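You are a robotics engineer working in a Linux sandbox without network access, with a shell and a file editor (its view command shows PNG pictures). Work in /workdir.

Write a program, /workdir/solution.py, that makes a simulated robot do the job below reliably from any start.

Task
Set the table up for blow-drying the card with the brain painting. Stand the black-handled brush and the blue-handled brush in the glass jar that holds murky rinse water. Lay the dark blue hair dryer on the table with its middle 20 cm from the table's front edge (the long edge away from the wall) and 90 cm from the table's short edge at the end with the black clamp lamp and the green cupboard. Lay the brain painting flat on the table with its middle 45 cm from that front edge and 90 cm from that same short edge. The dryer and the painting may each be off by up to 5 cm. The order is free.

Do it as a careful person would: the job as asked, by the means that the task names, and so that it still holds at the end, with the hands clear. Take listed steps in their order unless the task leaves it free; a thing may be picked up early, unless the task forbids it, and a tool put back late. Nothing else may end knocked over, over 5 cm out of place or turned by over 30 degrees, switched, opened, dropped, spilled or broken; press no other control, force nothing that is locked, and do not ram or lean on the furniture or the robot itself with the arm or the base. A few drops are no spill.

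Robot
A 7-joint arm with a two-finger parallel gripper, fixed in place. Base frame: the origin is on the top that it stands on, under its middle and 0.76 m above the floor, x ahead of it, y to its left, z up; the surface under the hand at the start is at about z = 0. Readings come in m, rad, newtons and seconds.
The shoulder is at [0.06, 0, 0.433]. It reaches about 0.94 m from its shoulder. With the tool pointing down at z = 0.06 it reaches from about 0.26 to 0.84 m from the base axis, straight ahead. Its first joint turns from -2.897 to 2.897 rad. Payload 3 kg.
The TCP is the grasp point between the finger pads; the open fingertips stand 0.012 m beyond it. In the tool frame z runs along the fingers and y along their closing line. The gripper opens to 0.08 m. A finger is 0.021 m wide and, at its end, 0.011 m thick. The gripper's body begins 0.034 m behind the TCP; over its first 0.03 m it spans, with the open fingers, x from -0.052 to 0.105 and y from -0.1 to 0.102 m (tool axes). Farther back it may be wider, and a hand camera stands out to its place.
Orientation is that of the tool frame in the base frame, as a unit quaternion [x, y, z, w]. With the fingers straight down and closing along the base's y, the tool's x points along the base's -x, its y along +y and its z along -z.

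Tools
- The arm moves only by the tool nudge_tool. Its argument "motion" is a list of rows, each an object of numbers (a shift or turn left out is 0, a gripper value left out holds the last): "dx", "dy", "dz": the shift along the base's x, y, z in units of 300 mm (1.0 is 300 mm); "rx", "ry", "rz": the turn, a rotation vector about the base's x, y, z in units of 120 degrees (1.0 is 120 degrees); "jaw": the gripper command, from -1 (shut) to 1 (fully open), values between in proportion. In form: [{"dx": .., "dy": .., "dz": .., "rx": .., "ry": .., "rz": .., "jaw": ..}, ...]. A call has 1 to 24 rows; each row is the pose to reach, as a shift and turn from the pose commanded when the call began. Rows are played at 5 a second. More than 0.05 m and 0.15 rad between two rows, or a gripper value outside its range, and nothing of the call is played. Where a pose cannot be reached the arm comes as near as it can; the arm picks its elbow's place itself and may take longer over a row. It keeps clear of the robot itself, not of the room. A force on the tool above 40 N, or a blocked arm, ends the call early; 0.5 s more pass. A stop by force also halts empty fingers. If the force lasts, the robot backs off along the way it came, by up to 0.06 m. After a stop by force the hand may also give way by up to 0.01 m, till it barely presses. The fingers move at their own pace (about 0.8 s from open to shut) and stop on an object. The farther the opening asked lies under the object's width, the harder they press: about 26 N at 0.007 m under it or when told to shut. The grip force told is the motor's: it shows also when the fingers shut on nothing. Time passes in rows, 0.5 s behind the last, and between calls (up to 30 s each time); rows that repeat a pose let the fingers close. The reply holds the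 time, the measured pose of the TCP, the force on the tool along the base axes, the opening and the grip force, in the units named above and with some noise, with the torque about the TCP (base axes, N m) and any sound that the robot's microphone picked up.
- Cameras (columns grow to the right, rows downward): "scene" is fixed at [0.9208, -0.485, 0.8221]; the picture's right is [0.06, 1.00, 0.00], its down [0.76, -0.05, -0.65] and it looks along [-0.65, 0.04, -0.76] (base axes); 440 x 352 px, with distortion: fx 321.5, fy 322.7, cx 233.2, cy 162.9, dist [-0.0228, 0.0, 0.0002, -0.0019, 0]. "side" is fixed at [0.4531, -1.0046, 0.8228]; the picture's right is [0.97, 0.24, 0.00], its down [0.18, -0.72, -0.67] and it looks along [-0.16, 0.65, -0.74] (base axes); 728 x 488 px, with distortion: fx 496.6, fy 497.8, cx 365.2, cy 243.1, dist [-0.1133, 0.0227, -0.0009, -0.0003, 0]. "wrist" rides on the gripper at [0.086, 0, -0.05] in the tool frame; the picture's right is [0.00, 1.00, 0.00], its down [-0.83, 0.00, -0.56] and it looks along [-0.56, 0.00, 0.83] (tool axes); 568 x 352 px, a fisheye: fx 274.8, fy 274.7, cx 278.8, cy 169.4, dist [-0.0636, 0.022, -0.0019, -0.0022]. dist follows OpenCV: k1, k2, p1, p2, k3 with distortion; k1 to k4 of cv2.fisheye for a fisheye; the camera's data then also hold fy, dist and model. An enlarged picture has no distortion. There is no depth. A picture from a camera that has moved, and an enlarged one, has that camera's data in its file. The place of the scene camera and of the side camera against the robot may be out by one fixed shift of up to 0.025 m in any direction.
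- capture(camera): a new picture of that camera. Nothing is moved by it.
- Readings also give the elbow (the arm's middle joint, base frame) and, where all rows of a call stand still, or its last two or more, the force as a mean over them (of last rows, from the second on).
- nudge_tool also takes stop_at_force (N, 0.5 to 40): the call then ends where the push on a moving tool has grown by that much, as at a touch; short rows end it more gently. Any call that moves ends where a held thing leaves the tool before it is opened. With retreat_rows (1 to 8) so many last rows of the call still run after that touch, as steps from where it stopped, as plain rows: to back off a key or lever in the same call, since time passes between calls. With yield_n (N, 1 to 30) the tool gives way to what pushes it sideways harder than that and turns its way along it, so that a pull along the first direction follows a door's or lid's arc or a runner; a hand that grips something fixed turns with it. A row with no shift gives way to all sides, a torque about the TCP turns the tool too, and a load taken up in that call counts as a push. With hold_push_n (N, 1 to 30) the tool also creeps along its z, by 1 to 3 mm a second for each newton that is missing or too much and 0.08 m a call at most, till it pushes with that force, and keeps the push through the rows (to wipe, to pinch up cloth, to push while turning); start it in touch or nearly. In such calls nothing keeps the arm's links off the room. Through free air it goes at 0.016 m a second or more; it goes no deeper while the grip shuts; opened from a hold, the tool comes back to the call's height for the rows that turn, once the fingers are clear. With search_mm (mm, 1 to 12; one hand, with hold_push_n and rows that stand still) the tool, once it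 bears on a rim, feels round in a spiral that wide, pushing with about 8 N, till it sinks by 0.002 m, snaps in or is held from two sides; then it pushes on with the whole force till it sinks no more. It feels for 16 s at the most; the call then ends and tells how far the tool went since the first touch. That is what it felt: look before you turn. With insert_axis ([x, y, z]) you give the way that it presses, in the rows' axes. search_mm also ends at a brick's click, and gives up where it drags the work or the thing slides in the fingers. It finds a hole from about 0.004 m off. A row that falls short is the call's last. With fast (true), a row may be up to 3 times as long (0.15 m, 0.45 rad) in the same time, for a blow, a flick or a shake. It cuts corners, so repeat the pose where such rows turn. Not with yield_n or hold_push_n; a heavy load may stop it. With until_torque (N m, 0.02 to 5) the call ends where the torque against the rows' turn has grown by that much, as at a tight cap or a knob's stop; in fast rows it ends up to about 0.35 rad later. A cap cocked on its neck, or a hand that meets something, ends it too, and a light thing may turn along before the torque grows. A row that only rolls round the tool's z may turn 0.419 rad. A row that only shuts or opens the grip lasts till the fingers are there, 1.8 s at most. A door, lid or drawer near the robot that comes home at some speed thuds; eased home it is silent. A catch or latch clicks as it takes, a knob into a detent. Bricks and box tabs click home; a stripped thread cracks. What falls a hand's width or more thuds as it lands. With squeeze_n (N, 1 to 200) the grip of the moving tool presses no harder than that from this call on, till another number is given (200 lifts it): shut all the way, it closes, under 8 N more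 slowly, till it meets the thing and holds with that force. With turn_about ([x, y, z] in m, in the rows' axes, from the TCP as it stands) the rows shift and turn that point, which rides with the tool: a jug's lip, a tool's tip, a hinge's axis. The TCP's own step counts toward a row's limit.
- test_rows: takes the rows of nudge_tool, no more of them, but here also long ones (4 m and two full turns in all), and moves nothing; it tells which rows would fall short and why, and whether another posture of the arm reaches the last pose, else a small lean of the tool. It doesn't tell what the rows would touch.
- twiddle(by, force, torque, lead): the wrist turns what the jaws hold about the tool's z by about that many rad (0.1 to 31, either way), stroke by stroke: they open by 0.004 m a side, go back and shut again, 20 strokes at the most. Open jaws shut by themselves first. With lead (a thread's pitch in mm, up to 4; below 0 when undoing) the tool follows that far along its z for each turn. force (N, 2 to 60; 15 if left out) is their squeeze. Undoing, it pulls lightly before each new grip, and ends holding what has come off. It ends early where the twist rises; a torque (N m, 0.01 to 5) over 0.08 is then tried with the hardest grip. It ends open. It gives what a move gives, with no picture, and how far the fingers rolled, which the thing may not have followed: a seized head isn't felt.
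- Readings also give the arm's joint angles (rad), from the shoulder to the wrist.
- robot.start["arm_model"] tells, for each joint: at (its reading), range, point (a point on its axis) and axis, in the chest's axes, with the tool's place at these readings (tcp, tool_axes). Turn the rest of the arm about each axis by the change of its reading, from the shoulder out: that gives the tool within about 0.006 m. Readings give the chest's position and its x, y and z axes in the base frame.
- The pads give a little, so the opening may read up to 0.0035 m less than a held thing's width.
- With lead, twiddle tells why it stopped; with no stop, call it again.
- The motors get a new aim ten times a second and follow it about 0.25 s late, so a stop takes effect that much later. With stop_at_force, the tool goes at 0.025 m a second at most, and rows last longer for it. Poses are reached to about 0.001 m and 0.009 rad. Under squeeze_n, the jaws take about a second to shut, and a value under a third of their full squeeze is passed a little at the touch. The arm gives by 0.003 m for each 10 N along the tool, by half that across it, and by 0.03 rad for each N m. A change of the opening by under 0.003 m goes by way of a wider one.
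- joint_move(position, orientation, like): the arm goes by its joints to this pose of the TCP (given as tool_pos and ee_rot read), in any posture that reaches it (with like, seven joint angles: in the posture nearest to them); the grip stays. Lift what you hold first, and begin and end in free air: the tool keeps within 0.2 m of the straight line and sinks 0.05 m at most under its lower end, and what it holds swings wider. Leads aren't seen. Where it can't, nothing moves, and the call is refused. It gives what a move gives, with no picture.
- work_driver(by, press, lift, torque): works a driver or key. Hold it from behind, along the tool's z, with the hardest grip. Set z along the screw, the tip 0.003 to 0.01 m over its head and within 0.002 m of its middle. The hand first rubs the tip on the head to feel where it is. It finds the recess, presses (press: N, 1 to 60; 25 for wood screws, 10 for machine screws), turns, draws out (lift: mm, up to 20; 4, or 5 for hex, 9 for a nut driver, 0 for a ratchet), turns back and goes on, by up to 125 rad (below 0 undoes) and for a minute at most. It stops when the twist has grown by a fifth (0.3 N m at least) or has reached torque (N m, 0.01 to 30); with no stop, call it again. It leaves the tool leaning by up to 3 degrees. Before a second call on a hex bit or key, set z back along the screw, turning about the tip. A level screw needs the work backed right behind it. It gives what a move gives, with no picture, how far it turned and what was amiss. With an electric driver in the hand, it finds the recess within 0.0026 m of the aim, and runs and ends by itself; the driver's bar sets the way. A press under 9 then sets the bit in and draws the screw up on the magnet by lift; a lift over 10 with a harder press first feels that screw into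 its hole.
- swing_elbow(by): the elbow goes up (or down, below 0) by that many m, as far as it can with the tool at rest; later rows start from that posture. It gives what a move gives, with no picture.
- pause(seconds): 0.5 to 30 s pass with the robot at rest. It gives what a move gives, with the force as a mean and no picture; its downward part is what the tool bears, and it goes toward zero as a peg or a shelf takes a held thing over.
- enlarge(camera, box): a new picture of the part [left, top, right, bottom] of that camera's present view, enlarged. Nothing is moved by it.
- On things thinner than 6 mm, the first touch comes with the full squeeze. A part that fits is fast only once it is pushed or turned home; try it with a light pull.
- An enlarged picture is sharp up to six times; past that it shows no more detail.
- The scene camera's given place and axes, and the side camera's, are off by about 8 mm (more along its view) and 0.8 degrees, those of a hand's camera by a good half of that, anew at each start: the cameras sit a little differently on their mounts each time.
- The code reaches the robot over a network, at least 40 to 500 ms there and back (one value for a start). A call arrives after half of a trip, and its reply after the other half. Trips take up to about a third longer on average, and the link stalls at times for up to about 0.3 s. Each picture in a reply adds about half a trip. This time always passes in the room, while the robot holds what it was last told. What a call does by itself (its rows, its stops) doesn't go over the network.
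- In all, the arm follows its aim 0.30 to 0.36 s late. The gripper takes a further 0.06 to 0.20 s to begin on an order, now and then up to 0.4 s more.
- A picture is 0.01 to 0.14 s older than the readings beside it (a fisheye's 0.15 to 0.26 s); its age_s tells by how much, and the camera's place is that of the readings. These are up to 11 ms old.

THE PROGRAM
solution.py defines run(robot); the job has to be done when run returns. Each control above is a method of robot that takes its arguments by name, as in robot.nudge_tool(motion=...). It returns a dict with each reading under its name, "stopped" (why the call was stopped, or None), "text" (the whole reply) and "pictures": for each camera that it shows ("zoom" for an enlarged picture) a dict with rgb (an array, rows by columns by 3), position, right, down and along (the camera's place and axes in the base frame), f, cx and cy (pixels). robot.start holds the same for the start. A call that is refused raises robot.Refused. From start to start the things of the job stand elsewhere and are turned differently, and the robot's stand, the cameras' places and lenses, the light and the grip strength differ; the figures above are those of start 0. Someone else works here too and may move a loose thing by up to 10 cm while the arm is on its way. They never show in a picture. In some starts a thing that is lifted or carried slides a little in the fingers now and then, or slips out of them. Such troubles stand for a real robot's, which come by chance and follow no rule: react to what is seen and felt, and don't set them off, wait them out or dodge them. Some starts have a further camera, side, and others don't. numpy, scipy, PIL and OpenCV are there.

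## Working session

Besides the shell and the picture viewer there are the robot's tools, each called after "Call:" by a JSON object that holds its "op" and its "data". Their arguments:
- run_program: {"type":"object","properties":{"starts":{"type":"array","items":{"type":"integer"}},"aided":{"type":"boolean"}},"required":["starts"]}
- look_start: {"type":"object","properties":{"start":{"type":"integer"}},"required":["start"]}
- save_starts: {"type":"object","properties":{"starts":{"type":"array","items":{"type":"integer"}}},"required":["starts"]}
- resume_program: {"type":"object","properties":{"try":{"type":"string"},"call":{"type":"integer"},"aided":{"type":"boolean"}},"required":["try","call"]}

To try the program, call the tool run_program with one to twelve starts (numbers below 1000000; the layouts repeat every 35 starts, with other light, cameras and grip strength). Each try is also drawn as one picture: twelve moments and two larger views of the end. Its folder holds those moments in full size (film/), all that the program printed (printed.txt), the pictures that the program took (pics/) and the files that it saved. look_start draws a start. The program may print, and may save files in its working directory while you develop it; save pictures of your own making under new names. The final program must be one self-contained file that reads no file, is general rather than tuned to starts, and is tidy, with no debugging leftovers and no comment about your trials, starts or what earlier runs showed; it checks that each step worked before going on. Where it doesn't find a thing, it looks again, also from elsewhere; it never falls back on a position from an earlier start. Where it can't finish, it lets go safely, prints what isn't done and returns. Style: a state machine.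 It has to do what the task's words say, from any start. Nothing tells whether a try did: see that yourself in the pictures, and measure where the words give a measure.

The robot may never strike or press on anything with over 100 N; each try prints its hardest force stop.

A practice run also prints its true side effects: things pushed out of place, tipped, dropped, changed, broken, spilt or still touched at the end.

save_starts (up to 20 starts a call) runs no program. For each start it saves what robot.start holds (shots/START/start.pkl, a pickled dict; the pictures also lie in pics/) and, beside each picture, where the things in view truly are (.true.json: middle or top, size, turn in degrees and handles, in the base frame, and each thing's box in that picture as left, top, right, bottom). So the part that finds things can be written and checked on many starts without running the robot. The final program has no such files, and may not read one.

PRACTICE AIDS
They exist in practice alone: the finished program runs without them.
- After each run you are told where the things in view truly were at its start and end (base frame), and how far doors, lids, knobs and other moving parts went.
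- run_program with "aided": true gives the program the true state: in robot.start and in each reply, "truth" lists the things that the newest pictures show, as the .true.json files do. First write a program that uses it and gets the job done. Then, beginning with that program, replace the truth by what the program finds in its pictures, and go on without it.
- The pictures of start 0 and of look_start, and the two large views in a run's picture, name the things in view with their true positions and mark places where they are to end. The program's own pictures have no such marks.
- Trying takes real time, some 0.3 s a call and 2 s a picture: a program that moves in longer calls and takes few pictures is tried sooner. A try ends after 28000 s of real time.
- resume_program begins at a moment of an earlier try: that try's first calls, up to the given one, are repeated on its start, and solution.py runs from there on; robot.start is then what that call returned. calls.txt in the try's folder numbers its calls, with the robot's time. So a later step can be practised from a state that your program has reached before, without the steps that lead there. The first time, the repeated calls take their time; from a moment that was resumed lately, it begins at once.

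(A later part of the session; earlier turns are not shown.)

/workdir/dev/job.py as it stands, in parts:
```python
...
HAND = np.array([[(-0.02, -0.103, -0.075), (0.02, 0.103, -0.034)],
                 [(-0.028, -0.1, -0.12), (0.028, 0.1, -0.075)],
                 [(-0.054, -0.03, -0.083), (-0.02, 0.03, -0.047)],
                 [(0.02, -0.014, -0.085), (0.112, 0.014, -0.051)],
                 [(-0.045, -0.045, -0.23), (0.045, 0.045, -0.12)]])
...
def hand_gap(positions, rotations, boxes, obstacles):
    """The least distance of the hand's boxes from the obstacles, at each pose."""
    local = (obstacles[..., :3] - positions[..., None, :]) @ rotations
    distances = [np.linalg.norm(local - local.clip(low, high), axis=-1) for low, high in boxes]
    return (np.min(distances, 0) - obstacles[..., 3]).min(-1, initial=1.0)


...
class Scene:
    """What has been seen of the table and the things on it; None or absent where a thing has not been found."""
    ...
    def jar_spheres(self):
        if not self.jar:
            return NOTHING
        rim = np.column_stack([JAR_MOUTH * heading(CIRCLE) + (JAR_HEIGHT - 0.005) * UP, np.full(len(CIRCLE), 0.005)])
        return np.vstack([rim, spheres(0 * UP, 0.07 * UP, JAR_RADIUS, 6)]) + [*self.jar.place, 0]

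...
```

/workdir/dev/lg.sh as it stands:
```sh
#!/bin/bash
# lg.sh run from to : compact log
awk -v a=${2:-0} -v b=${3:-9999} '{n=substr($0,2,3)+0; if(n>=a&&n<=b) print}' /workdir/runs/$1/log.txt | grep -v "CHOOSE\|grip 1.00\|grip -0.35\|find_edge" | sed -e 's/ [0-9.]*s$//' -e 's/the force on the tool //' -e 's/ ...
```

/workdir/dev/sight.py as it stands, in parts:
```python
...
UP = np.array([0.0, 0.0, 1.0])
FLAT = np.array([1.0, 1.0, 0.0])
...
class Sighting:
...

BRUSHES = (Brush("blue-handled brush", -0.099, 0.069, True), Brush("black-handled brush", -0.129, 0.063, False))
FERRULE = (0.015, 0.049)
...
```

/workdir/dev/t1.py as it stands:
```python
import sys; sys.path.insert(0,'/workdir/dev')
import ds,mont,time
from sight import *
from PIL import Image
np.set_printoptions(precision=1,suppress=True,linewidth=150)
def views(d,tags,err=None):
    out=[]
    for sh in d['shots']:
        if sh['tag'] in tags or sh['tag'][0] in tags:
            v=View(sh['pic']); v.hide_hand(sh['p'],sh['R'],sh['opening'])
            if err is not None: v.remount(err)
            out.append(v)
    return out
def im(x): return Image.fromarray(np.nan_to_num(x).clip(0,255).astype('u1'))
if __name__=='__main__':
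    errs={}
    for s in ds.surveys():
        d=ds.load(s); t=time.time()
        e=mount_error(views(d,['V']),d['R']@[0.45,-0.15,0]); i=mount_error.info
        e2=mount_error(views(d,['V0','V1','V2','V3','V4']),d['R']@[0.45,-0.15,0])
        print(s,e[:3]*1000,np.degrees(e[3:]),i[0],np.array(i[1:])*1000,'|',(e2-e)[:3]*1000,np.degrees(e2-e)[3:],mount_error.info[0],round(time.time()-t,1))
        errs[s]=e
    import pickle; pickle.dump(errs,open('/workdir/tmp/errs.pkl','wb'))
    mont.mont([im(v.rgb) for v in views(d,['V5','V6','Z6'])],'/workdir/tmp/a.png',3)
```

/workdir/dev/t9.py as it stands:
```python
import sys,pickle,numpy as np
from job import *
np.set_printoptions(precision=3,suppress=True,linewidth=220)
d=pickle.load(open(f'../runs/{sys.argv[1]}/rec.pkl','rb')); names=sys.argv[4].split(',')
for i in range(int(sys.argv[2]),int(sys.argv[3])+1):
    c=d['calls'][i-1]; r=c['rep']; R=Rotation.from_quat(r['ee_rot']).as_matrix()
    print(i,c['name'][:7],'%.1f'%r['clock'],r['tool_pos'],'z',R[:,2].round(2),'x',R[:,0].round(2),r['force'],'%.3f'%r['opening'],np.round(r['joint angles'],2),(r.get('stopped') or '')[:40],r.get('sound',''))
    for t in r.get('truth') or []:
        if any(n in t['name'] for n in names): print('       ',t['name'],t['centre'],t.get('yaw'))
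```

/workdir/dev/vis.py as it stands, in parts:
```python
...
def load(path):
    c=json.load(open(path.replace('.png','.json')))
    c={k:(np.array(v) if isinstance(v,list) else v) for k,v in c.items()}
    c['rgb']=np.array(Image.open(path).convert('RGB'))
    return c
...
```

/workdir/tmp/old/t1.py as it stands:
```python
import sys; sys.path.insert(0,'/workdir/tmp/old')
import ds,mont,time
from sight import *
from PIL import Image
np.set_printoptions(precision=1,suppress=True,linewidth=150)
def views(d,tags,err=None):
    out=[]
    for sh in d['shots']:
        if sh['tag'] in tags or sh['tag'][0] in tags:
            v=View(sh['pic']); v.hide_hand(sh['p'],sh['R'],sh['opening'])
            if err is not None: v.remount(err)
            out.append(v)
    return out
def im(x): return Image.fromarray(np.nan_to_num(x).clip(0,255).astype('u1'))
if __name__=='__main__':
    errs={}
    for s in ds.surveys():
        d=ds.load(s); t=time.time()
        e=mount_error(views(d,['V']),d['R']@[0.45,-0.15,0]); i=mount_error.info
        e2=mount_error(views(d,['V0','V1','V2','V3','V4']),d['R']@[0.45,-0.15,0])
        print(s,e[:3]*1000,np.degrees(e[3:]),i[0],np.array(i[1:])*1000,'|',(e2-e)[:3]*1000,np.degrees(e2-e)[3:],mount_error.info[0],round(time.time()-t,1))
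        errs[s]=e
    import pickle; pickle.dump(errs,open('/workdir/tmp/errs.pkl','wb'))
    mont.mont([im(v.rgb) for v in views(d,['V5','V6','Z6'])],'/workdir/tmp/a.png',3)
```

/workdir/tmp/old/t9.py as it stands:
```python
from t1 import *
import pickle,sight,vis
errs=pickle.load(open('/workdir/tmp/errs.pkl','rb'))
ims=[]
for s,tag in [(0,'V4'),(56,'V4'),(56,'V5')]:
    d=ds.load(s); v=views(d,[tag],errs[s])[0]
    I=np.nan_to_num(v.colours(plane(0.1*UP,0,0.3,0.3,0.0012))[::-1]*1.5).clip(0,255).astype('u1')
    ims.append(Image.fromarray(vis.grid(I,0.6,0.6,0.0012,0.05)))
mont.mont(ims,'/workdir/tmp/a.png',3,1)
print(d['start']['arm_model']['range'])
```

View /workdir/tmp/a.png

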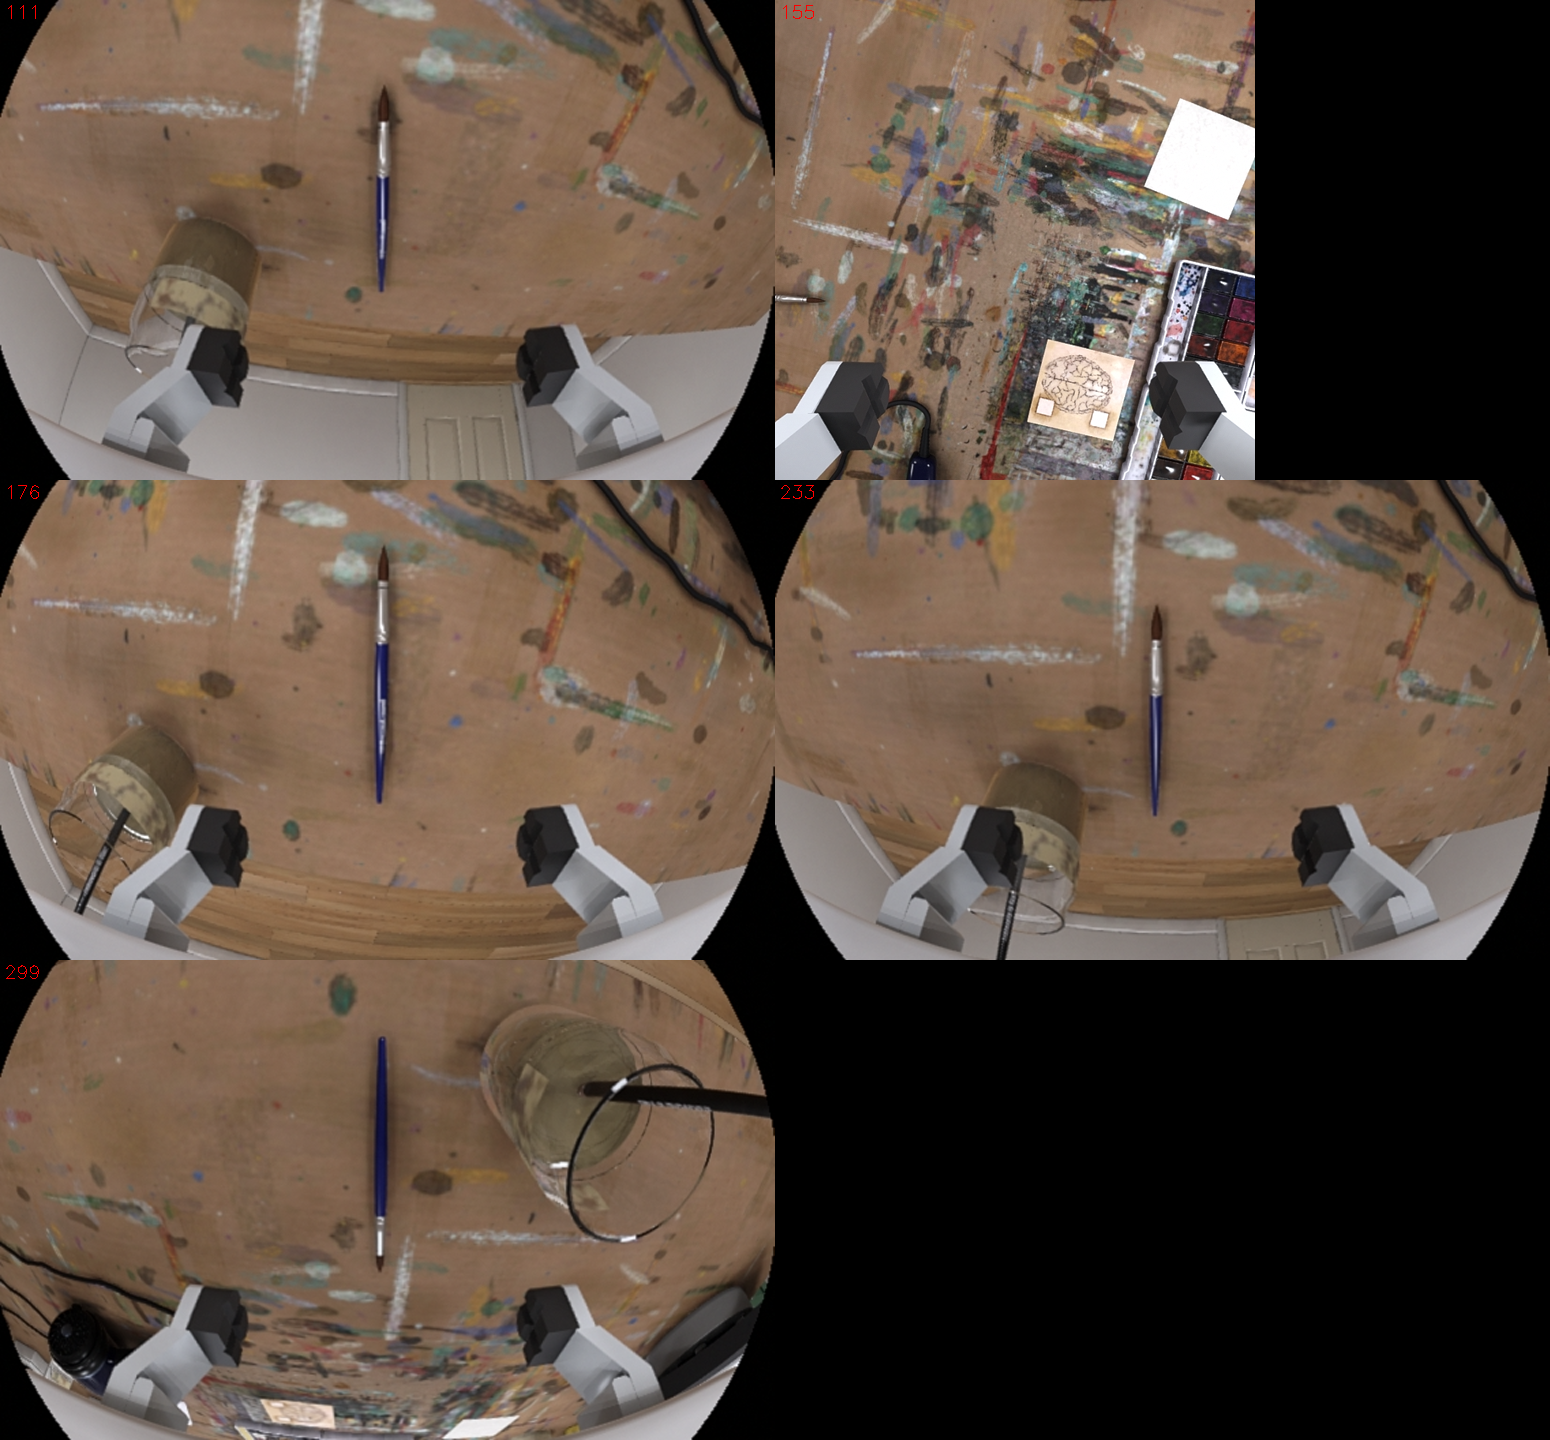

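```bash
cd /workdir/dev && sed -i "s/c=d\['calls'\]\[i-1\]; r=c\['rep'\]; R=/c=d['calls'][i-1]; r=c['rep']\n    if 'ee_rot' not in r: print(i,c['name'],[(t['name'],t['centre'],t.get('yaw')) for t in r.get('truth') or [] if any(n in t['name'] for n in names)]); continue\n    R=/" t9.py && python3 t9.py 044_start23 176 182 round,jar | cut -c1-220; python3 t9.py 044_start23 233 241 round,jar,flat | cut -c1-250;  python3 t9.py 044_start23 299 305 round,jar,flat | cut -c1-250; grep -n "^JAR\|^FERRULE" sight.py
```

```text
176 capture [('rinse water jar', [0.091, -0.547, 0.053], 175.0), ('round brush', [0.272, -0.587, 0.004], 56.0)]
177 nudge_t 271.0 [0.2446, -0.627, 0.1423] z [ 0.1   0.14 -0.98] x [0.54 0.82 0.17] [0.1, -0.1, -0.5] 0.080 [-1.34  0.78  0.03  1.67  0.15  0.81  0.73]  
        rinse water jar [0.091, -0.547, 0.053] 175.0
        round brush [0.272, -0.587, 0.004] 56.0
178 nudge_t 272.9 [0.2447, -0.6269, 0.1424] z [ 0.1   0.14 -0.98] x [0.54 0.82 0.17] [-0.1, 0.0, 0.7] 0.027 [-1.34  0.78  0.03  1.67  0.15  0.81  0.73]  
        rinse water jar [0.091, -0.547, 0.053] 175.0
        round brush [0.272, -0.587, 0.004] 56.0
179 nudge_t 278.7 [0.2492, -0.6251, 0.0274] z [ 0.1   0.14 -0.98] x [0.54 0.82 0.17] [-0.6, -0.7, -0.2] 0.027 [-1.32  1.04  0.03  1.54  0.18  0.69  0.7 ]  
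        rinse water jar [0.091, -0.547, 0.053] 175.0
        round brush [0.204, -0.554, 0.004] 50.0
180 nudge_t 281.8 [0.2451, -0.6258, 0.0137] z [ 0.1   0.14 -0.98] x [0.54 0.82 0.17] [-1.3, 0.3, -0.1] 0.027 [-1.33  1.07  0.02  1.52  0.18  0.68  0.69] stopped in row 12: the force on the tool 
        rinse water jar [0.091, -0.547, 0.053] 175.0
        round brush [0.204, -0.554, 0.004] 50.0
181 nudge_t 283.6 [0.2451, -0.6258, 0.0136] z [ 0.1   0.14 -0.98] x [0.54 0.82 0.17] [0.3, 0.1, 0.6] 0.000 [-1.33  1.07  0.02  1.52  0.18  0.68  0.69]  
        rinse water jar [0.091, -0.547, 0.053] 175.0
        round brush [0.204, -0.554, 0.004] 50.0
182 nudge_t 285.3 [0.2451, -0.6258, 0.0137] z [ 0.1   0.14 -0.98] x [0.54 0.82 0.17] [0.2, 0.3, 0.5] 0.026 [-1.33  1.07  0.02  1.52  0.18  0.68  0.69]  
        rinse water jar [0.091, -0.547, 0.053] 175.0
        round brush [0.204, -0.554, 0.004] 50.0
233 capture [('flat brush', [0.069, -0.558, 0.095], 29.0), ('rinse water jar', [0.091, -0.547, 0.053], 175.0), ('round brush', [0.204, -0.554, 0.004], 50.0)]
234 nudge_t 363.7 [0.2107, -0.547, 0.1431] z [ 0.  0. -1.] x [0.64 0.76 0.  ] [-0.1, 0.1, -0.5] 0.080 [-1.29  0.55 -0.01  2.13  0.01  0.46  0.96]  
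        flat brush [0.069, -0.558, 0.095] 29.0
        rinse water jar [0.091, -0.547, 0.053] 175.0
        round brush [0.204, -0.554, 0.004] 50.0
235 nudge_t 365.7 [0.2107, -0.547, 0.1431] z [ 0.  0. -1.] x [0.64 0.76 0.  ] [1.1, -0.4, 0.0] 0.018 [-1.29  0.55 -0.01  2.13  0.01  0.45  0.96]  
        flat brush [0.069, -0.558, 0.095] 29.0
        rinse water jar [0.091, -0.547, 0.053] 175.0
        round brush [0.204, -0.554, 0.004] 50.0
236 nudge_t 371.2 [0.2115, -0.5471, 0.0321] z [-0.01 -0.   -1.  ] x [ 0.65  0.76 -0.  ] [0.4, -0.4, -0.2] 0.018 [-1.28  0.84 -0.01  2.01  0.    0.29  0.97] stopped in row 11: the force on the tool 
        flat brush [0.069, -0.559, 0.094] 29.0
        rinse water jar [0.09, -0.548, 0.053] 175.0
        round brush [0.204, -0.554, 0.004] 50.0
237 nudge_t 372.7 [0.2114, -0.5484, 0.026] z [-0.01 -0.   -1.  ] x [ 0.65  0.76 -0.01] [1.0, 1.3, 0.3] 0.018 [-1.28  0.86 -0.02  2.    0.    0.29  0.98]  
        flat brush [0.069, -0.559, 0.094] 29.0
        rinse water jar [0.09, -0.548, 0.053] 175.0
        round brush [0.204, -0.554, 0.004] 50.0
238 nudge_t 374.4 [0.2104, -0.548, 0.0214] z [-0.02 -0.   -1.  ] x [ 0.65  0.76 -0.01] [0.2, -0.2, 0.5] 0.018 [-1.28  0.87 -0.02  1.99  0.    0.28  0.98] stopped in row 5: the force on the tool  
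        flat brush [0.068, -0.559, 0.094] 29.0
        rinse water jar [0.089, -0.548, 0.053] 175.0
        round brush [0.204, -0.554, 0.004] 50.0
239 nudge_t 375.9 [0.2112, -0.5467, 0.0187] z [-0.01 -0.01 -1.  ] x [ 0.65  0.76 -0.01] [0.1, 1.2, 0.5] 0.018 [-1.28  0.87 -0.02  2.    0.01  0.27  0.97] stopped in row 5: the force on the tool  
        flat brush [0.068, -0.559, 0.094] 29.0
        rinse water jar [0.089, -0.548, 0.053] 175.0
        round brush [0.204, -0.554, 0.004] 50.0
240 nudge_t 377.5 [0.2113, -0.5467, 0.0187] z [-0.01 -0.01 -1.  ] x [ 0.65  0.76 -0.01] [0.0, -0.3, 0.2] 0.026 [-1.28  0.87 -0.02  2.    0.01  0.27  0.97]  
        flat brush [0.068, -0.559, 0.094] 29.0
        rinse water jar [0.089, -0.548, 0.053] 175.0
        round brush [0.204, -0.554, 0.004] 50.0
241 nudge_t 379.9 [0.2119, -0.5463, 0.0987] z [-0.  0. -1.] x [ 0.65  0.76 -0.  ] [-0.7, -0.5, 0.6] 0.026 [-1.27  0.66 -0.02  2.1   0.03  0.38  0.96]  
        flat brush [0.068, -0.559, 0.094] 29.0
        rinse water jar [0.089, -0.548, 0.053] 175.0
        round brush [0.204, -0.554, 0.004] 50.0
299 capture [('flat brush', [0.068, -0.559, 0.094], 29.0), ('rinse water jar', [0.089, -0.548, 0.053], 175.0), ('round brush', [0.204, -0.554, 0.004], 50.0)]
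300 nudge_t 467.6 [0.2137, -0.5448, 0.1432] z [ 0.  0. -1.] x [-0.65 -0.76 -0.  ] [0.0, 0.6, -0.9] 0.080 [-1.32  0.55  0.02  2.14 -0.02  0.45 -2.15]  
        flat brush [0.068, -0.559, 0.094] 29.0
        rinse water jar [0.089, -0.548, 0.053] 175.0
        round brush [0.204, -0.554, 0.004] 50.0
301 nudge_t 469.5 [0.2136, -0.5448, 0.1431] z [ 0.  0. -1.] x [-0.65 -0.76 -0.  ] [0.2, 0.9, 0.6] 0.018 [-1.32  0.55  0.02  2.14 -0.02  0.45 -2.15]  
        flat brush [0.068, -0.559, 0.094] 29.0
        rinse water jar [0.089, -0.548, 0.053] 175.0
        round brush [0.204, -0.554, 0.004] 50.0
302 nudge_t 475.4 [0.2116, -0.543, 0.0248] z [ 0.  0. -1.] x [-0.65 -0.76 -0.  ] [0.4, 0.3, 1.2] 0.018 [-1.32  0.85  0.01  2.02 -0.04  0.27 -2.14]  
        flat brush [0.067, -0.559, 0.094] 29.0
        rinse water jar [0.089, -0.548, 0.053] 175.0
        round brush [0.204, -0.554, 0.004] 50.0
303 nudge_t 477.0 [0.2121, -0.5442, 0.0222] z [-0. -0. -1.] x [-0.65 -0.76  0.  ] [-0.6, -0.3, -0.6] 0.018 [-1.31  0.86  0.01  2.01 -0.04  0.27 -2.13] stopped in row 5: the force on the tool  
        flat brush [0.067, -0.559, 0.094] 29.0
        rinse water jar [0.089, -0.548, 0.053] 174.0
        round brush [0.204, -0.554, 0.004] 50.0
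304 nudge_t 478.5 [0.2121, -0.544, 0.0209] z [-0.01 -0.   -1.  ] x [-0.65 -0.76  0.01] [0.6, -0.6, 0.0] 0.018 [-1.3   0.86  0.    2.   -0.04  0.27 -2.12] stopped in row 4: the force on the tool  
        flat brush [0.067, -0.559, 0.094] 29.0
        rinse water jar [0.089, -0.548, 0.053] 174.0
        round brush [0.204, -0.554, 0.004] 50.0
305 nudge_t 480.0 [0.212, -0.5435, 0.0213] z [-0.  0. -1.] x [-0.65 -0.76  0.  ] [1.3, 0.8, 0.6] 0.025 [-1.31  0.86  0.01  2.01 -0.04  0.27 -2.13]  
        flat brush [0.067, -0.559, 0.094] 29.0
        rinse water jar [0.088, -0.549, 0.053] 174.0
        round brush [0.204, -0.554, 0.004] 50.0
254:FERRULE = (0.015, 0.049)
259:JAR_RADIUS, JAR_MOUTH, JAR_HEIGHT, WATER_HEIGHT = 0.04, 0.035, 0.105, 0.057
```

```bash
cd /workdir/dev && cat > q1.py <<'E'
import sys,pickle,glob,numpy as np
from job import *
np.set_printoptions(precision=3,suppress=True,linewidth=220)
out=[]
for f in sorted(glob.glob('../runs/*/rec.pkl')):
    try: d=pickle.load(open(f,'rb'))
    except Exception as e: continue
    last=None;best={}
    for i,c in enumerate(d['calls']):
        r=c.get('rep') or {}
        j=[t for t in r.get('truth') or [] if t['name']=='rinse water jar']
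        if not j or 'ee_rot' not in r: continue
        j=j[0]; p=np.array(r['tool_pos']); R=Rotation.from_quat(r['ee_rot']).as_matrix()
        s=Scene(); s.jar=Sighting(np.array(j['centre'])*FLAT,0,1,1) if False else type('a',(),dict(place=np.array(j['centre'])*FLAT))
        g=hand_gap(p[None],R[None],HAND,s.jar_spheres())[0]
        mv=0 if last is None else np.linalg.norm(np.array(j['centre'])-last); last=np.array(j['centre'])
        if g<0.03 and p[2]<0.09: out.append((g,f.split('/')[2],i+1,c['tag'],(s.jar.place+0.105*UP-p)@R,R[2,2],mv,(r.get('stopped') or '')[:20],j['size']))
seen=set()
for o in sorted(out,key=lambda o:o[0]):
    k=(o[1],o[2]//12)
    if k in seen: continue
    seen.add(k); print('%.4f'%o[0],*o[1:5],'%.2f %.4f'%o[5:7],*o[7:])
E
python3 q1.py | head -40; ls ../runs/044_start23 ../runs/044_start23/film; sed -n 370,378p ../runs/044_start23/calls.txt | cut -c1-200
```

```text
0.0051 016_start14 169 GRASP_BRUSH [ 0.064 -0.123 -0.104] -0.99 0.0000 stopped in row 8: th [0.08, 0.08, 0.105]
0.0070 014_start23 100 FETCH_BRUSH [-0.067 -0.128 -0.074] -0.98 0.0000  [0.08, 0.08, 0.105]
0.0074 044_start23 114 FETCH_BRUSH [-0.066 -0.128 -0.067] -0.98 0.0000  [0.08, 0.08, 0.105]
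0.0078 044_start23 124 FETCH_BRUSH [-0.068 -0.129 -0.076] -0.98 0.0000  [0.08, 0.08, 0.105]
0.0100 010_start0 111 GRASP_BRUSH [ 0.13  -0.048 -0.141] -0.94 0.0000  [0.08, 0.08, 0.105]
0.0105 042_start399 240 GRASP_BRUSH [-0.074  0.121 -0.085] -1.00 0.0000  [0.08, 0.08, 0.105]
0.0113 044_start23 237 FETCH_BRUSH [-0.079 -0.094 -0.077] -1.00 0.0000  [0.08, 0.08, 0.105]
0.0120 044_start399 125 GRASP_BRUSH [ 0.074 -0.124 -0.081] -1.00 0.0000  [0.08, 0.08, 0.105]
0.0130 044_start23 240 RECOVER [-0.081 -0.092 -0.086] -1.00 0.0000  [0.08, 0.08, 0.105]
0.0131 044_start23 374 FETCH_BRUSH [-0.081 -0.091 -0.081] -1.00 0.0000  [0.08, 0.08, 0.105]
0.0133 043_start399 200 GRASP_BRUSH [ 0.078 -0.12  -0.093] -1.00 0.0000  [0.08, 0.08, 0.105]
0.0139 044_start23 434 FETCH_BRUSH [-0.082 -0.094 -0.079] -1.00 0.0000  [0.08, 0.08, 0.105]
0.0147 011_start0 98 GRASP_BRUSH [ 0.141 -0.048 -0.132] -0.95 0.0000  [0.08, 0.08, 0.105]
0.0155 044_start23 302 FETCH_BRUSH [ 0.083  0.09  -0.08 ] -1.00 0.0000  [0.08, 0.08, 0.105]
0.0155 044_start23 444 FETCH_BRUSH [-0.083 -0.093 -0.087] -1.00 0.0000  [0.08, 0.08, 0.105]
0.0161 022_start80 175 GRASP_BRUSH [ 0.078  0.122 -0.107] -0.98 0.0000  [0.08, 0.08, 0.105]
0.0174 043_start14 127 GRASP_BRUSH [ 0.08  -0.124 -0.093] -1.00 0.0000 stopped in row 12: t [0.08, 0.08, 0.105]
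0.0197 043_start406 68 GRASP_BRUSH [ 0.077  0.131 -0.106] -0.98 0.0000 stopped in row 13: t [0.08, 0.08, 0.105]
0.0206 018_start33 114 GRASP_BRUSH [ 0.166  0.017 -0.122] -0.98 0.0000 stopped in row 7: th [0.08, 0.08, 0.105]
0.0207 017_start21 68 GRASP_BRUSH [ 0.076  0.136 -0.1  ] -0.98 0.0000  [0.08, 0.08, 0.105]
0.0209 032_start92 214 LAY_DRYER [ 0.079  0.128 -0.088] -0.96 0.0000  [0.08, 0.08, 0.105]
0.0214 018_start34 79 GRASP_BRUSH [-0.023  0.164 -0.08 ] -0.98 0.0000  [0.08, 0.08, 0.105]
0.0215 042_start406 70 GRASP_BRUSH [ 0.079  0.132 -0.106] -0.98 0.0000  [0.08, 0.08, 0.105]
0.0221 016_start9 73 GRASP_BRUSH [-0.089  0.098 -0.108] -0.99 0.0000 stopped in row 9: th [0.08, 0.08, 0.105]
0.0225 018_start29 114 GRASP_BRUSH [ 0.037 -0.162 -0.092] -0.98 0.0000  [0.08, 0.08, 0.105]
0.0229 032_start100 147 FETCH_BRUSH [ 0.09   0.108 -0.113] -0.97 0.0000  [0.08, 0.08, 0.105]
0.0234 011_start0 146 GRASP_BRUSH [ 0.161 -0.004 -0.139] -0.95 0.0000  [0.08, 0.08, 0.105]
0.0242 018_start33 172 GRASP_BRUSH [-0.098  0.07  -0.11 ] -0.99 0.0000 stopped in row 7: th [0.08, 0.08, 0.105]
0.0254 014_start23 152 GRASP_BRUSH [ 0.035 -0.168 -0.078] -0.99 0.0000  [0.08, 0.08, 0.105]
0.0271 014_start30 156 FETCH_BRUSH [ 0.136  0.07  -0.114] -0.95 0.0000  [0.08, 0.08, 0.105]
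0.0277 042_start388 174 FETCH_BRUSH [ 0.089 -0.128 -0.084] -1.00 0.0000  [0.08, 0.08, 0.105]
0.0280 043_start399 161 GRASP_BRUSH [-0.122  0.056 -0.071] -0.98 0.0000 stopped in row 11: t [0.08, 0.08, 0.105]
0.0283 014_start30 206 LAY_DRYER [-0.041 -0.167 -0.076] -0.96 0.0000 stopped in row 7: th [0.08, 0.08, 0.105]
0.0288 044_start23 181 GRASP_BRUSH [-0.002 -0.172 -0.094] -0.98 0.0000  [0.08, 0.08, 0.105]
0.0292 032_start93 182 GRASP_BRUSH [ 0.042 -0.171 -0.085] -0.98 0.0000 stopped in row 9: th [0.08, 0.08, 0.105]
0.0293 042_start388 184 FETCH_BRUSH [ 0.09  -0.13  -0.088] -1.00 0.0000  [0.08, 0.08, 0.105]
0.0295 014_start23 108 RECOVER [-0.05  -0.169 -0.083] -0.98 0.0000  [0.08, 0.08, 0.105]
../runs/044_start23:
calls.txt
film
film.png
log.txt
pics
printed.txt
rec.pkl
solution.py

../runs/044_start23/film:
00_0s.png
01_38s.png
02_74s.png
03_140s.png
04_204s.png
05_288s.png
06_400s.png
07_550s.png
08_715s.png
09_887s.png
10_1037s.png
11_1173s.png
370 580.0 s pause
371 580.1 s capture
372 582.0 s nudge_tool
373 584.2 s nudge_tool
374 590.0 s nudge_tool
375 592.1 s nudge_tool
376 593.5 s nudge_tool
377 595.1 s nudge_tool
378 597.4 s nudge_tool
```

```bash
cd /workdir && for r in 044_start30 044_start388 044_start399; do echo == $r; dev/lg.sh $r 40 999 | grep -v "dryer [0-9]\|card [0-9]\|jar [0-9]\|standing\|held\|SURVEY\|RECOVER" | cut -c1-140; done | head -190
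```

```text
== 044_start30
[ 75 107] brush blue- 5 0.83 err [3 0 1]
[ 75 107] brush black 5 0.63 err [ 1 1 -1]
[ 79 117] brush black 2 0.52 err [1 0 0]
[ 79 117] GRASP_BRUSH black [1. 0.175 0. 0.045]
[ 83 123] brush black 1 0.62 err [-1 1 -1]
[ 87 136] stop: row 10: changed by as much as [0.3551, -0.3933, 0.0138] [-0.9, 0.1, 0.3]
[ 88 137] grip -1.00 -> 0.0044
[ 89 140] AIM_BRUSH black 
[ 96 150] STAND_BRUSH black 
[115 183] FETCH_BRUSH blue [0. 0. 0. 0.314 0. ]
[119 191] brush blue- 1 0.98 err [ 1 -1 -1]
[121 195] grip -0.55 -> 0.0183
[123 204] stop: row 11: changed by as much as [0.3089, -0.7796, 0.0178] [0.3, 0.4, 0.0]
[125 207] grip -0.70 -> 0.0125
[126 208] stop: row 4: changed by as much as [0.3089, -0.7797, 0.0169] [0.9, -0.2, 0.3]
[128 212] grip -0.82 -> 0.0068
[129 213] stop: row 4: changed by as much as [0.3095, -0.7793, 0.0177] [0.3, -0.1, 0.9]
[132 221] grip -0.55 -> 0.0176
[179 286] brush blue- 5 0.85 err [3 0 0]
[179 286] PRINT FETCH_BRUSH: the blue has not come along
[231 354] brush blue- 7 0.92 err [2 1 0]
[231 354] FETCH_BRUSH blue [2. 1. 0. 0.314 0. ]
[235 365] brush blue- 1 0.80 err [ 3 2 -1]
[237 369] grip -0.55 -> 0.0180
[239 378] stop: row 11: changed by as much as [0.312, -0.7798, 0.0179] [0.3, 0.0, 0.6]
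[241 381] grip -0.70 -> 0.0121
[242 383] stop: row 4: changed by as much as [0.3118, -0.779, 0.0169] [0.8, -0.6, 0.5]
[244 386] grip -0.82 -> 0.0061
[245 387] stop: row 4: changed by as much as [0.3124, -0.7795, 0.0174] [-0.1, 0.6, 1.7]
[248 394] grip -0.55 -> 0.0181
[296 457] brush blue- 5 0.87 err [2 0 0]
[296 457] PRINT FETCH_BRUSH: the blue has not come along
[346 524] brush blue- 7 1.00 err [3 2 0]
[346 524] FETCH_BRUSH blue [1. 0. 0. 0.244 0. ]
[351 538] brush blue- 1 0.95 err [ 0 -1 0]
[353 542] grip -0.55 -> 0.0182
[355 551] stop: row 12: changed by as much as [0.3069, -0.7703, 0.0165] [-0.1, -0.5, 1.1]
[357 554] grip -0.70 -> 0.0119
[358 555] stop: row 4: changed by as much as [0.3077, -0.7709, 0.0161] [0.0, 0.1, -0.1]
[360 558] grip -0.82 -> 0.0071
[361 560] stop: row 4: changed by as much as [0.3074, -0.7712, 0.0161] [-0.2, 0.6, -0.3]
[363 563] grip -0.93 -> 0.0061
[366 569] grip -0.55 -> 0.0180
[412 630] brush blue- 5 0.82 err [3 2 0]
[412 630] GRASP_BRUSH blue [1. 0.175 0. 0.045]
[415 637] brush blue- 1 0.73 err [ 2 0 -1]
[419 650] stop: row 13: changed by as much as [0.3823, -0.6686, 0.0136] [0.1, -0.1, 1.3]
[420 652] grip -1.00 -> 0.0053
[421 654] AIM_BRUSH blue 
[428 664] STAND_BRUSH blue 
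[448 698] GRASP_DRYER [19 33]
[454 715] grip -1.00 -> 0.0629
[502 783] GRASP_DRYER [19 36]
[508 802] grip -1.00 -> 0.0628
[509 804] LAY_DRYER 
[513 813] stop: row 7: changed by as much as [0.3266, -0.6405, 0.0441] [1.7, 0.4, -1.4]
[560 876] SLIDE_CARD [0.785 0. ]
[569 900] stop: row 12: changed by as much as [0.5562, -0.3179, 0.0132] [-0.4, 0.2, 1.2]
[620 970] PRINT Done.
[620 970] END real
== 044_start388
[ 72 114] brush blue- 5 0.60 err [ 0 -4 -1]
[ 76 123] brush blue- 2 0.62 err [-1 -3 -1]
[ 76 123] brush black 5 0.58 err [ 3 -2 -1]
[ 80 131] brush black 2 0.59 err [ 3 -3 -1]
[ 80 131] GRASP_BRUSH black [1. 0.175 0. 0.045]
[ 83 136] brush black 1 0.82 err [ 3 -2 -1]
[ 87 150] stop: row 10: changed by as much as [0.3709, -0.3849, 0.0136] [-0.6, -0.4, 0.6]
[ 88 152] grip -1.00 -> 0.0000
[ 88 152] PRINT GRASP_BRUSH: the fingers have not closed on the black
[136 229] brush blue- 5 0.58 err [ 2 -2 -1]
[140 237] brush blue- 2 0.60 err [ 1 -3 -1]
[140 237] brush black 5 0.61 err [ 3 -1 0]
[144 244] brush black 2 0.60 err [ 2 -1 1]
[144 244] FETCH_BRUSH blue [0. 1. 0. 0. 0.]
[147 252] brush blue- 1 0.74 err [ 0 -4 -2]
[149 257] grip -0.55 -> 0.0173
[153 270] grip -0.70 -> 0.0125
[154 271] stop: row 3: changed by as much as [0.2437, -0.6631, 0.012] [1.1, 0.2, 0.6]
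[156 275] grip -0.82 -> 0.0079
[157 276] stop: row 4: changed by as much as [0.2441, -0.6634, 0.0131] [-0.1, -0.7, 0.8]
[159 280] grip -0.93 -> 0.0072
[162 287] grip -0.55 -> 0.0182
[206 358] brush blue- 5 0.64 err [3 1 1]
[210 366] brush blue- 2 0.81 err [ 2 -2 1]
[210 366] brush black 5 0.59 err [ 2 -1 0]
[214 374] brush black 2 0.63 err [ 2 -2 1]
[214 374] FETCH_BRUSH blue [2. 1. 0. 0. 0.03]
[217 381] brush blue- 1 0.65 err [ 2 -4 0]
[219 386] grip -0.55 -> 0.0181
[223 399] grip -0.70 -> 0.0117
[224 400] stop: row 3: changed by as much as [0.1744, -0.5703, 0.0122] [-0.4, 0.9, 0.5]
[226 404] grip -0.82 -> 0.0117
[227 406] stop: row 4: changed by as much as [0.1739, -0.5685, 0.0119] [-0.7, -0.4, 0.7]
[229 410] grip -0.93 -> 0.0069
[232 419] grip -0.55 -> 0.0176
[282 503] brush blue- 5 0.87 err [ 3 -3 0]
[282 503] brush black 5 0.60 err [ 3 -1 0]
[289 519] brush black 2 0.63 err [ 3 -2 0]
[289 519] GRASP_BRUSH black [1. 0.175 0. 0.045]
[292 525] brush black 1 0.82 err [1 0 0]
[296 540] stop: row 11: passed its limit at 4 [0.4116, -0.3389, 0.014] [0.3, -0.1, 0.3]
[297 542] grip -1.00 -> 0.0049
[298 545] AIM_BRUSH black 
[305 557] STAND_BRUSH black 
[325 598] FETCH_BRUSH blue [2. 1. 0. 0. 0.03]
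[328 607] brush blue- 1 0.75 err [ 1 -5 1]
[330 612] grip -0.55 -> 0.0181
[332 621] stop: row 11: changed by as much as [0.2222, -0.4094, 0.0118] [1.1, 0.0, 0.4]
[334 625] grip -0.70 -> 0.0117
[337 630] grip -0.82 -> 0.0082
[338 632] stop: row 2: changed by as much as [0.221, -0.409, 0.012] [-0.9, -0.7, 0.2]
[340 636] grip -0.93 -> 0.0070
[343 642] grip -0.55 -> 0.0185
[392 723] brush blue- 5 0.84 err [ 2 -2 0]
[392 723] GRASP_BRUSH blue [1. 0.175 0. 0.036]
[396 733] brush blue- 1 0.99 err [ 3 -4 0]
[400 748] stop: row 12: changed by as much as [0.2607, -0.4486, 0.0137] [-1.3, 0.7, 0.5]
[401 750] grip -1.00 -> 0.0047
[402 753] AIM_BRUSH blue 
[409 765] STAND_BRUSH blue 
[430 808] PRINT forced drag, z [-0.34 0.64 -0.69] [-0.026 -0.013 0.059]
[430 808] GRASP_DRYER [40 0]
[443 837] stop: row 16: changed by as much as [0.5622, -0.6135, 0.0589] [1.2, 0.4, 0.8]
[444 839] grip -1.00 -> 0.0000
[444 839] PRINT GRASP_DRYER: the fingers have not closed on the dryer's waist
[494 923] GRASP_DRYER [28 28]
[502 947] grip -1.00 -> 0.0643
[503 951] LAY_DRYER 
[507 971] stop: row 13: changed by as much as [0.3697, -0.6052, 0.044] [1.1, -0.2, -0.9]
[562 1064] SLIDE_CARD [5.498 0. ]
[570 1086] stop: row 12: changed by as much as [0.5536, -0.3215, 0.0134] [0.5, 0.0, -0.2]
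[619 1171] PRINT Done.
[619 1171] END real
== 044_start399
[ 72 99] brush blue- 5 0.96 err [-1 0 0]
[ 72 99] brush black 5 0.58 err [-1 1 0]
[ 76 109] brush black 2 0.68 err [-1 1 1]
[ 76 109] GRASP_BRUSH blue [1. 0.175 0. 0.045]
[ 79 114] brush blue- 1 1.00 err [ 0 -3 0]
[ 83 127] stop: row 11: changed by as much as [0.207, -0.6844, 0.0137] [-0.8, -0.5, 0.7]
[ 84 129] grip -1.00 -> 0.0052
[ 85 131] AIM_BRUSH blue 
[ 92 144] STAND_BRUSH blue 
[111 177] GRASP_BRUSH black [0. 0. 0. 0.056]
[117 185] brush black 1 0.41 NONE 
[121 189] brush black 2 0.57 err [0 2 1]
[126 205] stop: row 11: changed by as much as [0.2975, -0.3933, 0.0122] [0.2, 0.7, 1.0]
[127 207] grip -1.00 -> 0.0051
[128 210] AIM_BRUSH black 
[136 222] STAND_BRUSH black 
[155 255] PRINT forced drag, z [-0.34 0.64 -0.69] [-0.008 -0.014 0.059]
[155 255] GRASP_DRYER [115 0]
[166 278] stop: row 14: changed by as much as [0.5557, -0.5674, 0.0656] [0.7, -0.6, 0.9]
[167 279] stop: row 2: changed by as much as [0.5559, -0.569, 0.0642] [0.6, -0.5, 2.0]
[168 281] grip -1.00 -> 0.0001
[168 281] PRINT GRASP_DRYER: the fingers have not closed on the dryer's waist
[216 349] GRASP_DRYER [24 36]
[223 370] grip -1.00 -> 0.0633
[224 372] LAY_DRYER 
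[228 383] stop: row 7: changed by as much as [0.3266, -0.6387, 0.0453] [0.3, -0.5, -1.6]
[271 441] SLIDE_CARD [5.498 0. ]
[278 459] stop: row 11: changed by as much as [0.5567, -0.318, 0.0133] [-0.1, -0.1, 1.1]
[327 530] PRINT Done.
[327 530] END real
```

```bash
cd /workdir/dev && python3 t9.py 044_start30 128 134 round | cut -c1-140;  python3 t9.py 044_start30 244 250 round | cut -c1-140; python3 t9.py 044_start30 362 367 round | cut -c1-140; cd ..; grep -H "FETCH_BRUSH [bp]" runs/0[3-4]*/log.txt | sed -e 's/-handled brush//' -e 's/  */ /g' -e 's/runs.//' -e 's/.log.txt//' | awk '{print}' | cut -c1-120; grep -H "not come along" runs/0[3-4]*/printed.txt | cut -c1-120
```

```text
128 nudge_t 211.5 [0.3088, -0.7796, 0.0179] z [ 0.1  -0.29 -0.95] x [ 0.95  0.32 -0.  ] [0.1, 1.0, -0.2] 0.007 [-1.14  1.56 -0.27  0.69  0.4
        round brush [0.324, -0.78, 0.004] -161.0
129 nudge_t 213.1 [0.3095, -0.7793, 0.0177] z [ 0.1  -0.29 -0.95] x [ 0.95  0.32 -0.  ] [0.3, -0.1, 0.9] 0.007 [-1.14  1.56 -0.27  0.69  0.4
        round brush [0.324, -0.78, 0.004] -161.0
130 nudge_t 214.5 [0.3084, -0.7791, 0.0187] z [ 0.1  -0.29 -0.95] x [ 0.95  0.32 -0.  ] [-0.1, 0.4, -0.3] 0.007 [-1.14  1.55 -0.27  0.71  0.
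        round brush [0.324, -0.78, 0.004] -161.0
131 nudge_t 219.1 [0.3344, -0.6512, 0.0187] z [ 0.1  -0.29 -0.95] x [ 0.95  0.32 -0.  ] [-0.1, 0.8, 0.3] 0.007 [-0.97  1.13 -0.17  1.56  0.5
        round brush [0.324, -0.78, 0.004] -161.0
132 nudge_t 220.7 [0.3344, -0.6512, 0.0187] z [ 0.1  -0.29 -0.95] x [ 0.95  0.32 -0.  ] [-0.4, 0.0, -0.2] 0.018 [-0.97  1.13 -0.17  1.56  0.
        round brush [0.324, -0.78, 0.004] -161.0
133 nudge_t 223.8 [0.3342, -0.6507, 0.1483] z [ 0.1  -0.29 -0.95] x [ 0.95  0.32 -0.  ] [0.0, 0.2, 0.3] 0.018 [-0.87  0.82 -0.29  1.76  0.5 
        round brush [0.324, -0.78, 0.004] -161.0
134 nudge_t 225.8 [0.3342, -0.6507, 0.1482] z [ 0.1  -0.29 -0.95] x [ 0.95  0.32 -0.  ] [0.0, 0.0, 0.2] 0.080 [-0.87  0.83 -0.29  1.76  0.5 
        round brush [0.324, -0.78, 0.004] -161.0
244 nudge_t 385.9 [0.312, -0.7791, 0.0179] z [ 0.1  -0.29 -0.95] x [-0.95 -0.31  0.  ] [0.1, -0.8, 1.2] 0.006 [-1.15  1.56 -0.24  0.69  0.35
        round brush [0.324, -0.78, 0.004] -161.0
245 nudge_t 387.3 [0.3124, -0.7795, 0.0174] z [ 0.1  -0.29 -0.95] x [-0.95 -0.31  0.  ] [-0.1, 0.6, 1.7] 0.006 [-1.15  1.57 -0.24  0.67  0.3
        round brush [0.324, -0.78, 0.004] -161.0
246 nudge_t 388.7 [0.3116, -0.7792, 0.0176] z [ 0.1  -0.29 -0.95] x [-0.95 -0.31  0.  ] [-0.1, 0.2, 0.6] 0.006 [-1.15  1.56 -0.24  0.69  0.3
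        round brush [0.324, -0.78, 0.004] -162.0
247 nudge_t 392.3 [0.3298, -0.6903, 0.0174] z [ 0.1  -0.29 -0.95] x [-0.95 -0.31  0.  ] [-0.7, 0.8, -0.1] 0.006 [-1.03  1.21 -0.17  1.39  0.
        round brush [0.322, -0.769, 0.004] -162.0
248 nudge_t 393.9 [0.3299, -0.6905, 0.0179] z [ 0.1  -0.29 -0.95] x [-0.95 -0.31 -0.  ] [0.3, -0.6, 1.9] 0.018 [-1.03  1.21 -0.17  1.39  0.4
        round brush [0.322, -0.769, 0.004] -162.0
249 nudge_t 396.9 [0.3309, -0.6913, 0.1477] z [ 0.1  -0.29 -0.95] x [-0.95 -0.31  0.  ] [-0.5, -0.6, -0.9] 0.018 [-0.96  0.9  -0.24  1.6   0
        round brush [0.322, -0.769, 0.004] -162.0
250 nudge_t 399.0 [0.3309, -0.6912, 0.1475] z [ 0.1  -0.29 -0.95] x [-0.95 -0.31  0.  ] [0.1, -0.2, 0.3] 0.080 [-0.96  0.9  -0.24  1.6   0.4
        round brush [0.322, -0.769, 0.004] -162.0
362 nudge_t 561.1 [0.3067, -0.7698, 0.0169] z [ 0.07 -0.24 -0.97] x [ 0.95  0.31 -0.  ] [-0.2, -0.1, -0.5] 0.007 [-1.13  1.53 -0.28  0.73  0
        round brush [0.321, -0.768, 0.005] -162.0
363 nudge_t 562.7 [0.3067, -0.7699, 0.0169] z [ 0.07 -0.24 -0.97] x [ 0.95  0.31 -0.  ] [-1.4, 0.4, 0.0] 0.006 [-1.13  1.53 -0.28  0.73  0.4
        round brush [0.321, -0.768, 0.005] -162.0
364 nudge_t 564.2 [0.3076, -0.7702, 0.0198] z [ 0.07 -0.24 -0.97] x [ 0.95  0.31 -0.  ] [0.4, 0.5, 0.7] 0.006 [-1.13  1.52 -0.28  0.73  0.4 
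        round brush [0.322, -0.769, 0.008] -162.0
365 nudge_t 567.8 [0.3251, -0.6821, 0.0204] z [ 0.07 -0.24 -0.97] x [ 0.95  0.31 -0.  ] [0.2, -0.4, -0.3] 0.006 [-0.98  1.19 -0.23  1.4   0.
        round brush [0.339, -0.681, 0.008] -162.0
366 nudge_t 569.4 [0.325, -0.6821, 0.0203] z [ 0.07 -0.24 -0.97] x [ 0.95  0.31 -0.  ] [-1.1, 0.5, 0.4] 0.018 [-0.98  1.19 -0.23  1.4   0.48
        round brush [0.339, -0.681, 0.004] -162.0
367 nudge_t 572.4 [0.3256, -0.6834, 0.1462] z [ 0.07 -0.24 -0.97] x [ 0.95  0.31 -0.  ] [-0.1, 0.1, 0.1] 0.018 [-0.91  0.9  -0.31  1.59  0.4
        round brush [0.339, -0.681, 0.004] -162.0
031_start57:[258 449] FETCH_BRUSH blue [0. 1. 0. 0. 0.]
031_start81:[179 334] FETCH_BRUSH black [ 2. 0. 0. 0. -0.089]
032_start100:[128 179] FETCH_BRUSH blue [0. 1. 0. 0.244 0. ]
032_start101:[107 190] FETCH_BRUSH blue [ 0. 1. 0. -0.175 0. ]
032_start72:[ 99 156] FETCH_BRUSH black [ 2. 0. -0.349 0. 0. ]
032_start73:[234 426] FETCH_BRUSH blue [ 0. 0. 0. 0. -0.015]
032_start73:[298 544] FETCH_BRUSH blue [4. 1. 0.175 0. 0.03 ]
032_start92:[104 151] FETCH_BRUSH blue [8. 1. 0. 0. 0.]
032_start93:[105 202] FETCH_BRUSH blue [ 5. 1. -0.175 0. 0.03 ]
037_start326:[107 195] FETCH_BRUSH black [1. 0. 0.175 0. 0.03 ]
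037_start326:[167 305] FETCH_BRUSH black [1. 0. 0.175 0. 0.03 ]
037_start326:[229 422] FETCH_BRUSH black [ 0. 0. 0. 0. -0.089]
038_start317:[160 264] FETCH_BRUSH black [ 4. 0. -0.175 0. 0. ]
038_start346:[162 290] FETCH_BRUSH blue [ 0. 0. 0. -0.175 0. ]
042_start388:[105 195] FETCH_BRUSH blue [ 0. 1. 0. 0. -0.015]
042_start388:[168 309] FETCH_BRUSH blue [0. 1. 0. 0. 0.03]
042_start406:[357 504] FETCH_BRUSH black [0. 1. 0. 0. 0.]
043_start406:[ 95 140] FETCH_BRUSH black [2. 0. 0. 0. 0.]
044_start23:[108 164] FETCH_BRUSH blue [ 3. 1. -0.175 0. 0. ]
044_start23:[230 350] FETCH_BRUSH blue [0. 1. 0. 0. 0.]
044_start23:[295 455] FETCH_BRUSH blue [1. 0. 0. 0. 0.]
044_start23:[366 570] FETCH_BRUSH blue [3. 1. 0. 0. 0.]
044_start23:[428 668] FETCH_BRUSH blue [2. 1. 0. 0. 0.]
044_start30:[115 183] FETCH_BRUSH blue [0. 0. 0. 0.314 0. ]
044_start30:[231 354] FETCH_BRUSH blue [2. 1. 0. 0.314 0. ]
044_start30:[346 524] FETCH_BRUSH blue [1. 0. 0. 0.244 0. ]
044_start388:[144 244] FETCH_BRUSH blue [0. 1. 0. 0. 0.]
044_start388:[214 374] FETCH_BRUSH blue [2. 1. 0. 0. 0.03]
044_start388:[325 598] FETCH_BRUSH blue [2. 1. 0. 0. 0.03]
runs/039_start380/printed.txt:FETCH_BRUSH: the blue-handled brush has not come along
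runs/044_start30/printed.txt:FETCH_BRUSH: the blue-handled brush has not come along
runs/044_start30/printed.txt:FETCH_BRUSH: the blue-handled brush has not come along
```

```bash
cd /workdir/dev && python3 - <<'E'
import pickle,glob
for f in sorted(glob.glob('../runs/0[3-4]*/rec.pkl')):
    d=pickle.load(open(f,'rb'))
    for i,c in enumerate(d['calls']):
        r=c.get('rep') or {}
        if 'passed its limit' in (r.get('stopped') or ''):
            print(f.split('/')[2],i+1,c['tag'],r['stopped'][:150],r['tool_pos'],{k:v for k,v in c['kw'].items() if k!='motion'})
E
python3 t9.py 044_start388 293 297 flat | cut -c1-200; grep -h "forced drag" ../runs/044_*/printed.txt
```

```text
044_start388 296 GRASP_BRUSH stopped in row 11: the force on the tool passed its limit at 40 N (the readings are from after the stop); the commanded pose is now the measured one [0.4116, -0.3389, 0.014] {'stop_at_force': 3}
293 nudge_t 528.3 [0.4104, -0.338, 0.1441] z [-0.1   0.14 -0.98] x [-0.57  0.8   0.18] [0.2, 0.9, 0.5] 0.080 [-0.8   0.44  0.02  2.3   0.04  0.58  0.14]  
        flat brush [0.379, -0.294, 0.004] 125.0
294 nudge_t 530.5 [0.4104, -0.3379, 0.1441] z [-0.1   0.14 -0.98] x [-0.57  0.8   0.18] [0.1, 0.5, -0.3] 0.026 [-0.8   0.44  0.02  2.3   0.04  0.58  0.14]  
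        flat brush [0.379, -0.294, 0.004] 125.0
295 nudge_t 536.8 [0.4107, -0.335, 0.0246] z [-0.1   0.14 -0.98] x [-0.57  0.8   0.18] [-0.2, -0.5, 0.7] 0.026 [-0.78  0.76  0.02  2.18  0.05  0.37  0.13]  
        flat brush [0.379, -0.294, 0.004] 125.0
296 nudge_t 539.8 [0.4116, -0.3389, 0.014] z [-0.1   0.14 -0.98] x [-0.57  0.8   0.18] [0.3, -0.1, 0.3] 0.026 [-0.79  0.8   0.02  2.15  0.05  0.36  0.13] stopped in row 11: the force on the tool 
        flat brush [0.379, -0.294, 0.004] 125.0
297 nudge_t 541.8 [0.4117, -0.3389, 0.014] z [-0.1   0.14 -0.98] x [-0.57  0.8   0.18] [-0.5, -0.4, 0.2] 0.005 [-0.79  0.8   0.02  2.15  0.05  0.37  0.13]  
        flat brush [0.379, -0.293, 0.004] 125.0
forced drag, z [-0.34 -0.64 -0.69] [-0.008  0.014  0.059]
forced drag, z [-0.34  0.64 -0.69] [-0.008 -0.014  0.059]
forced drag, z [-0.34 -0.64 -0.69] [-0.008  0.014  0.059]
forced drag, z [-0.34  0.64 -0.69] [-0.026 -0.013  0.059]
forced drag, z [-0.34  0.64 -0.69] [-0.008 -0.014  0.059]
```

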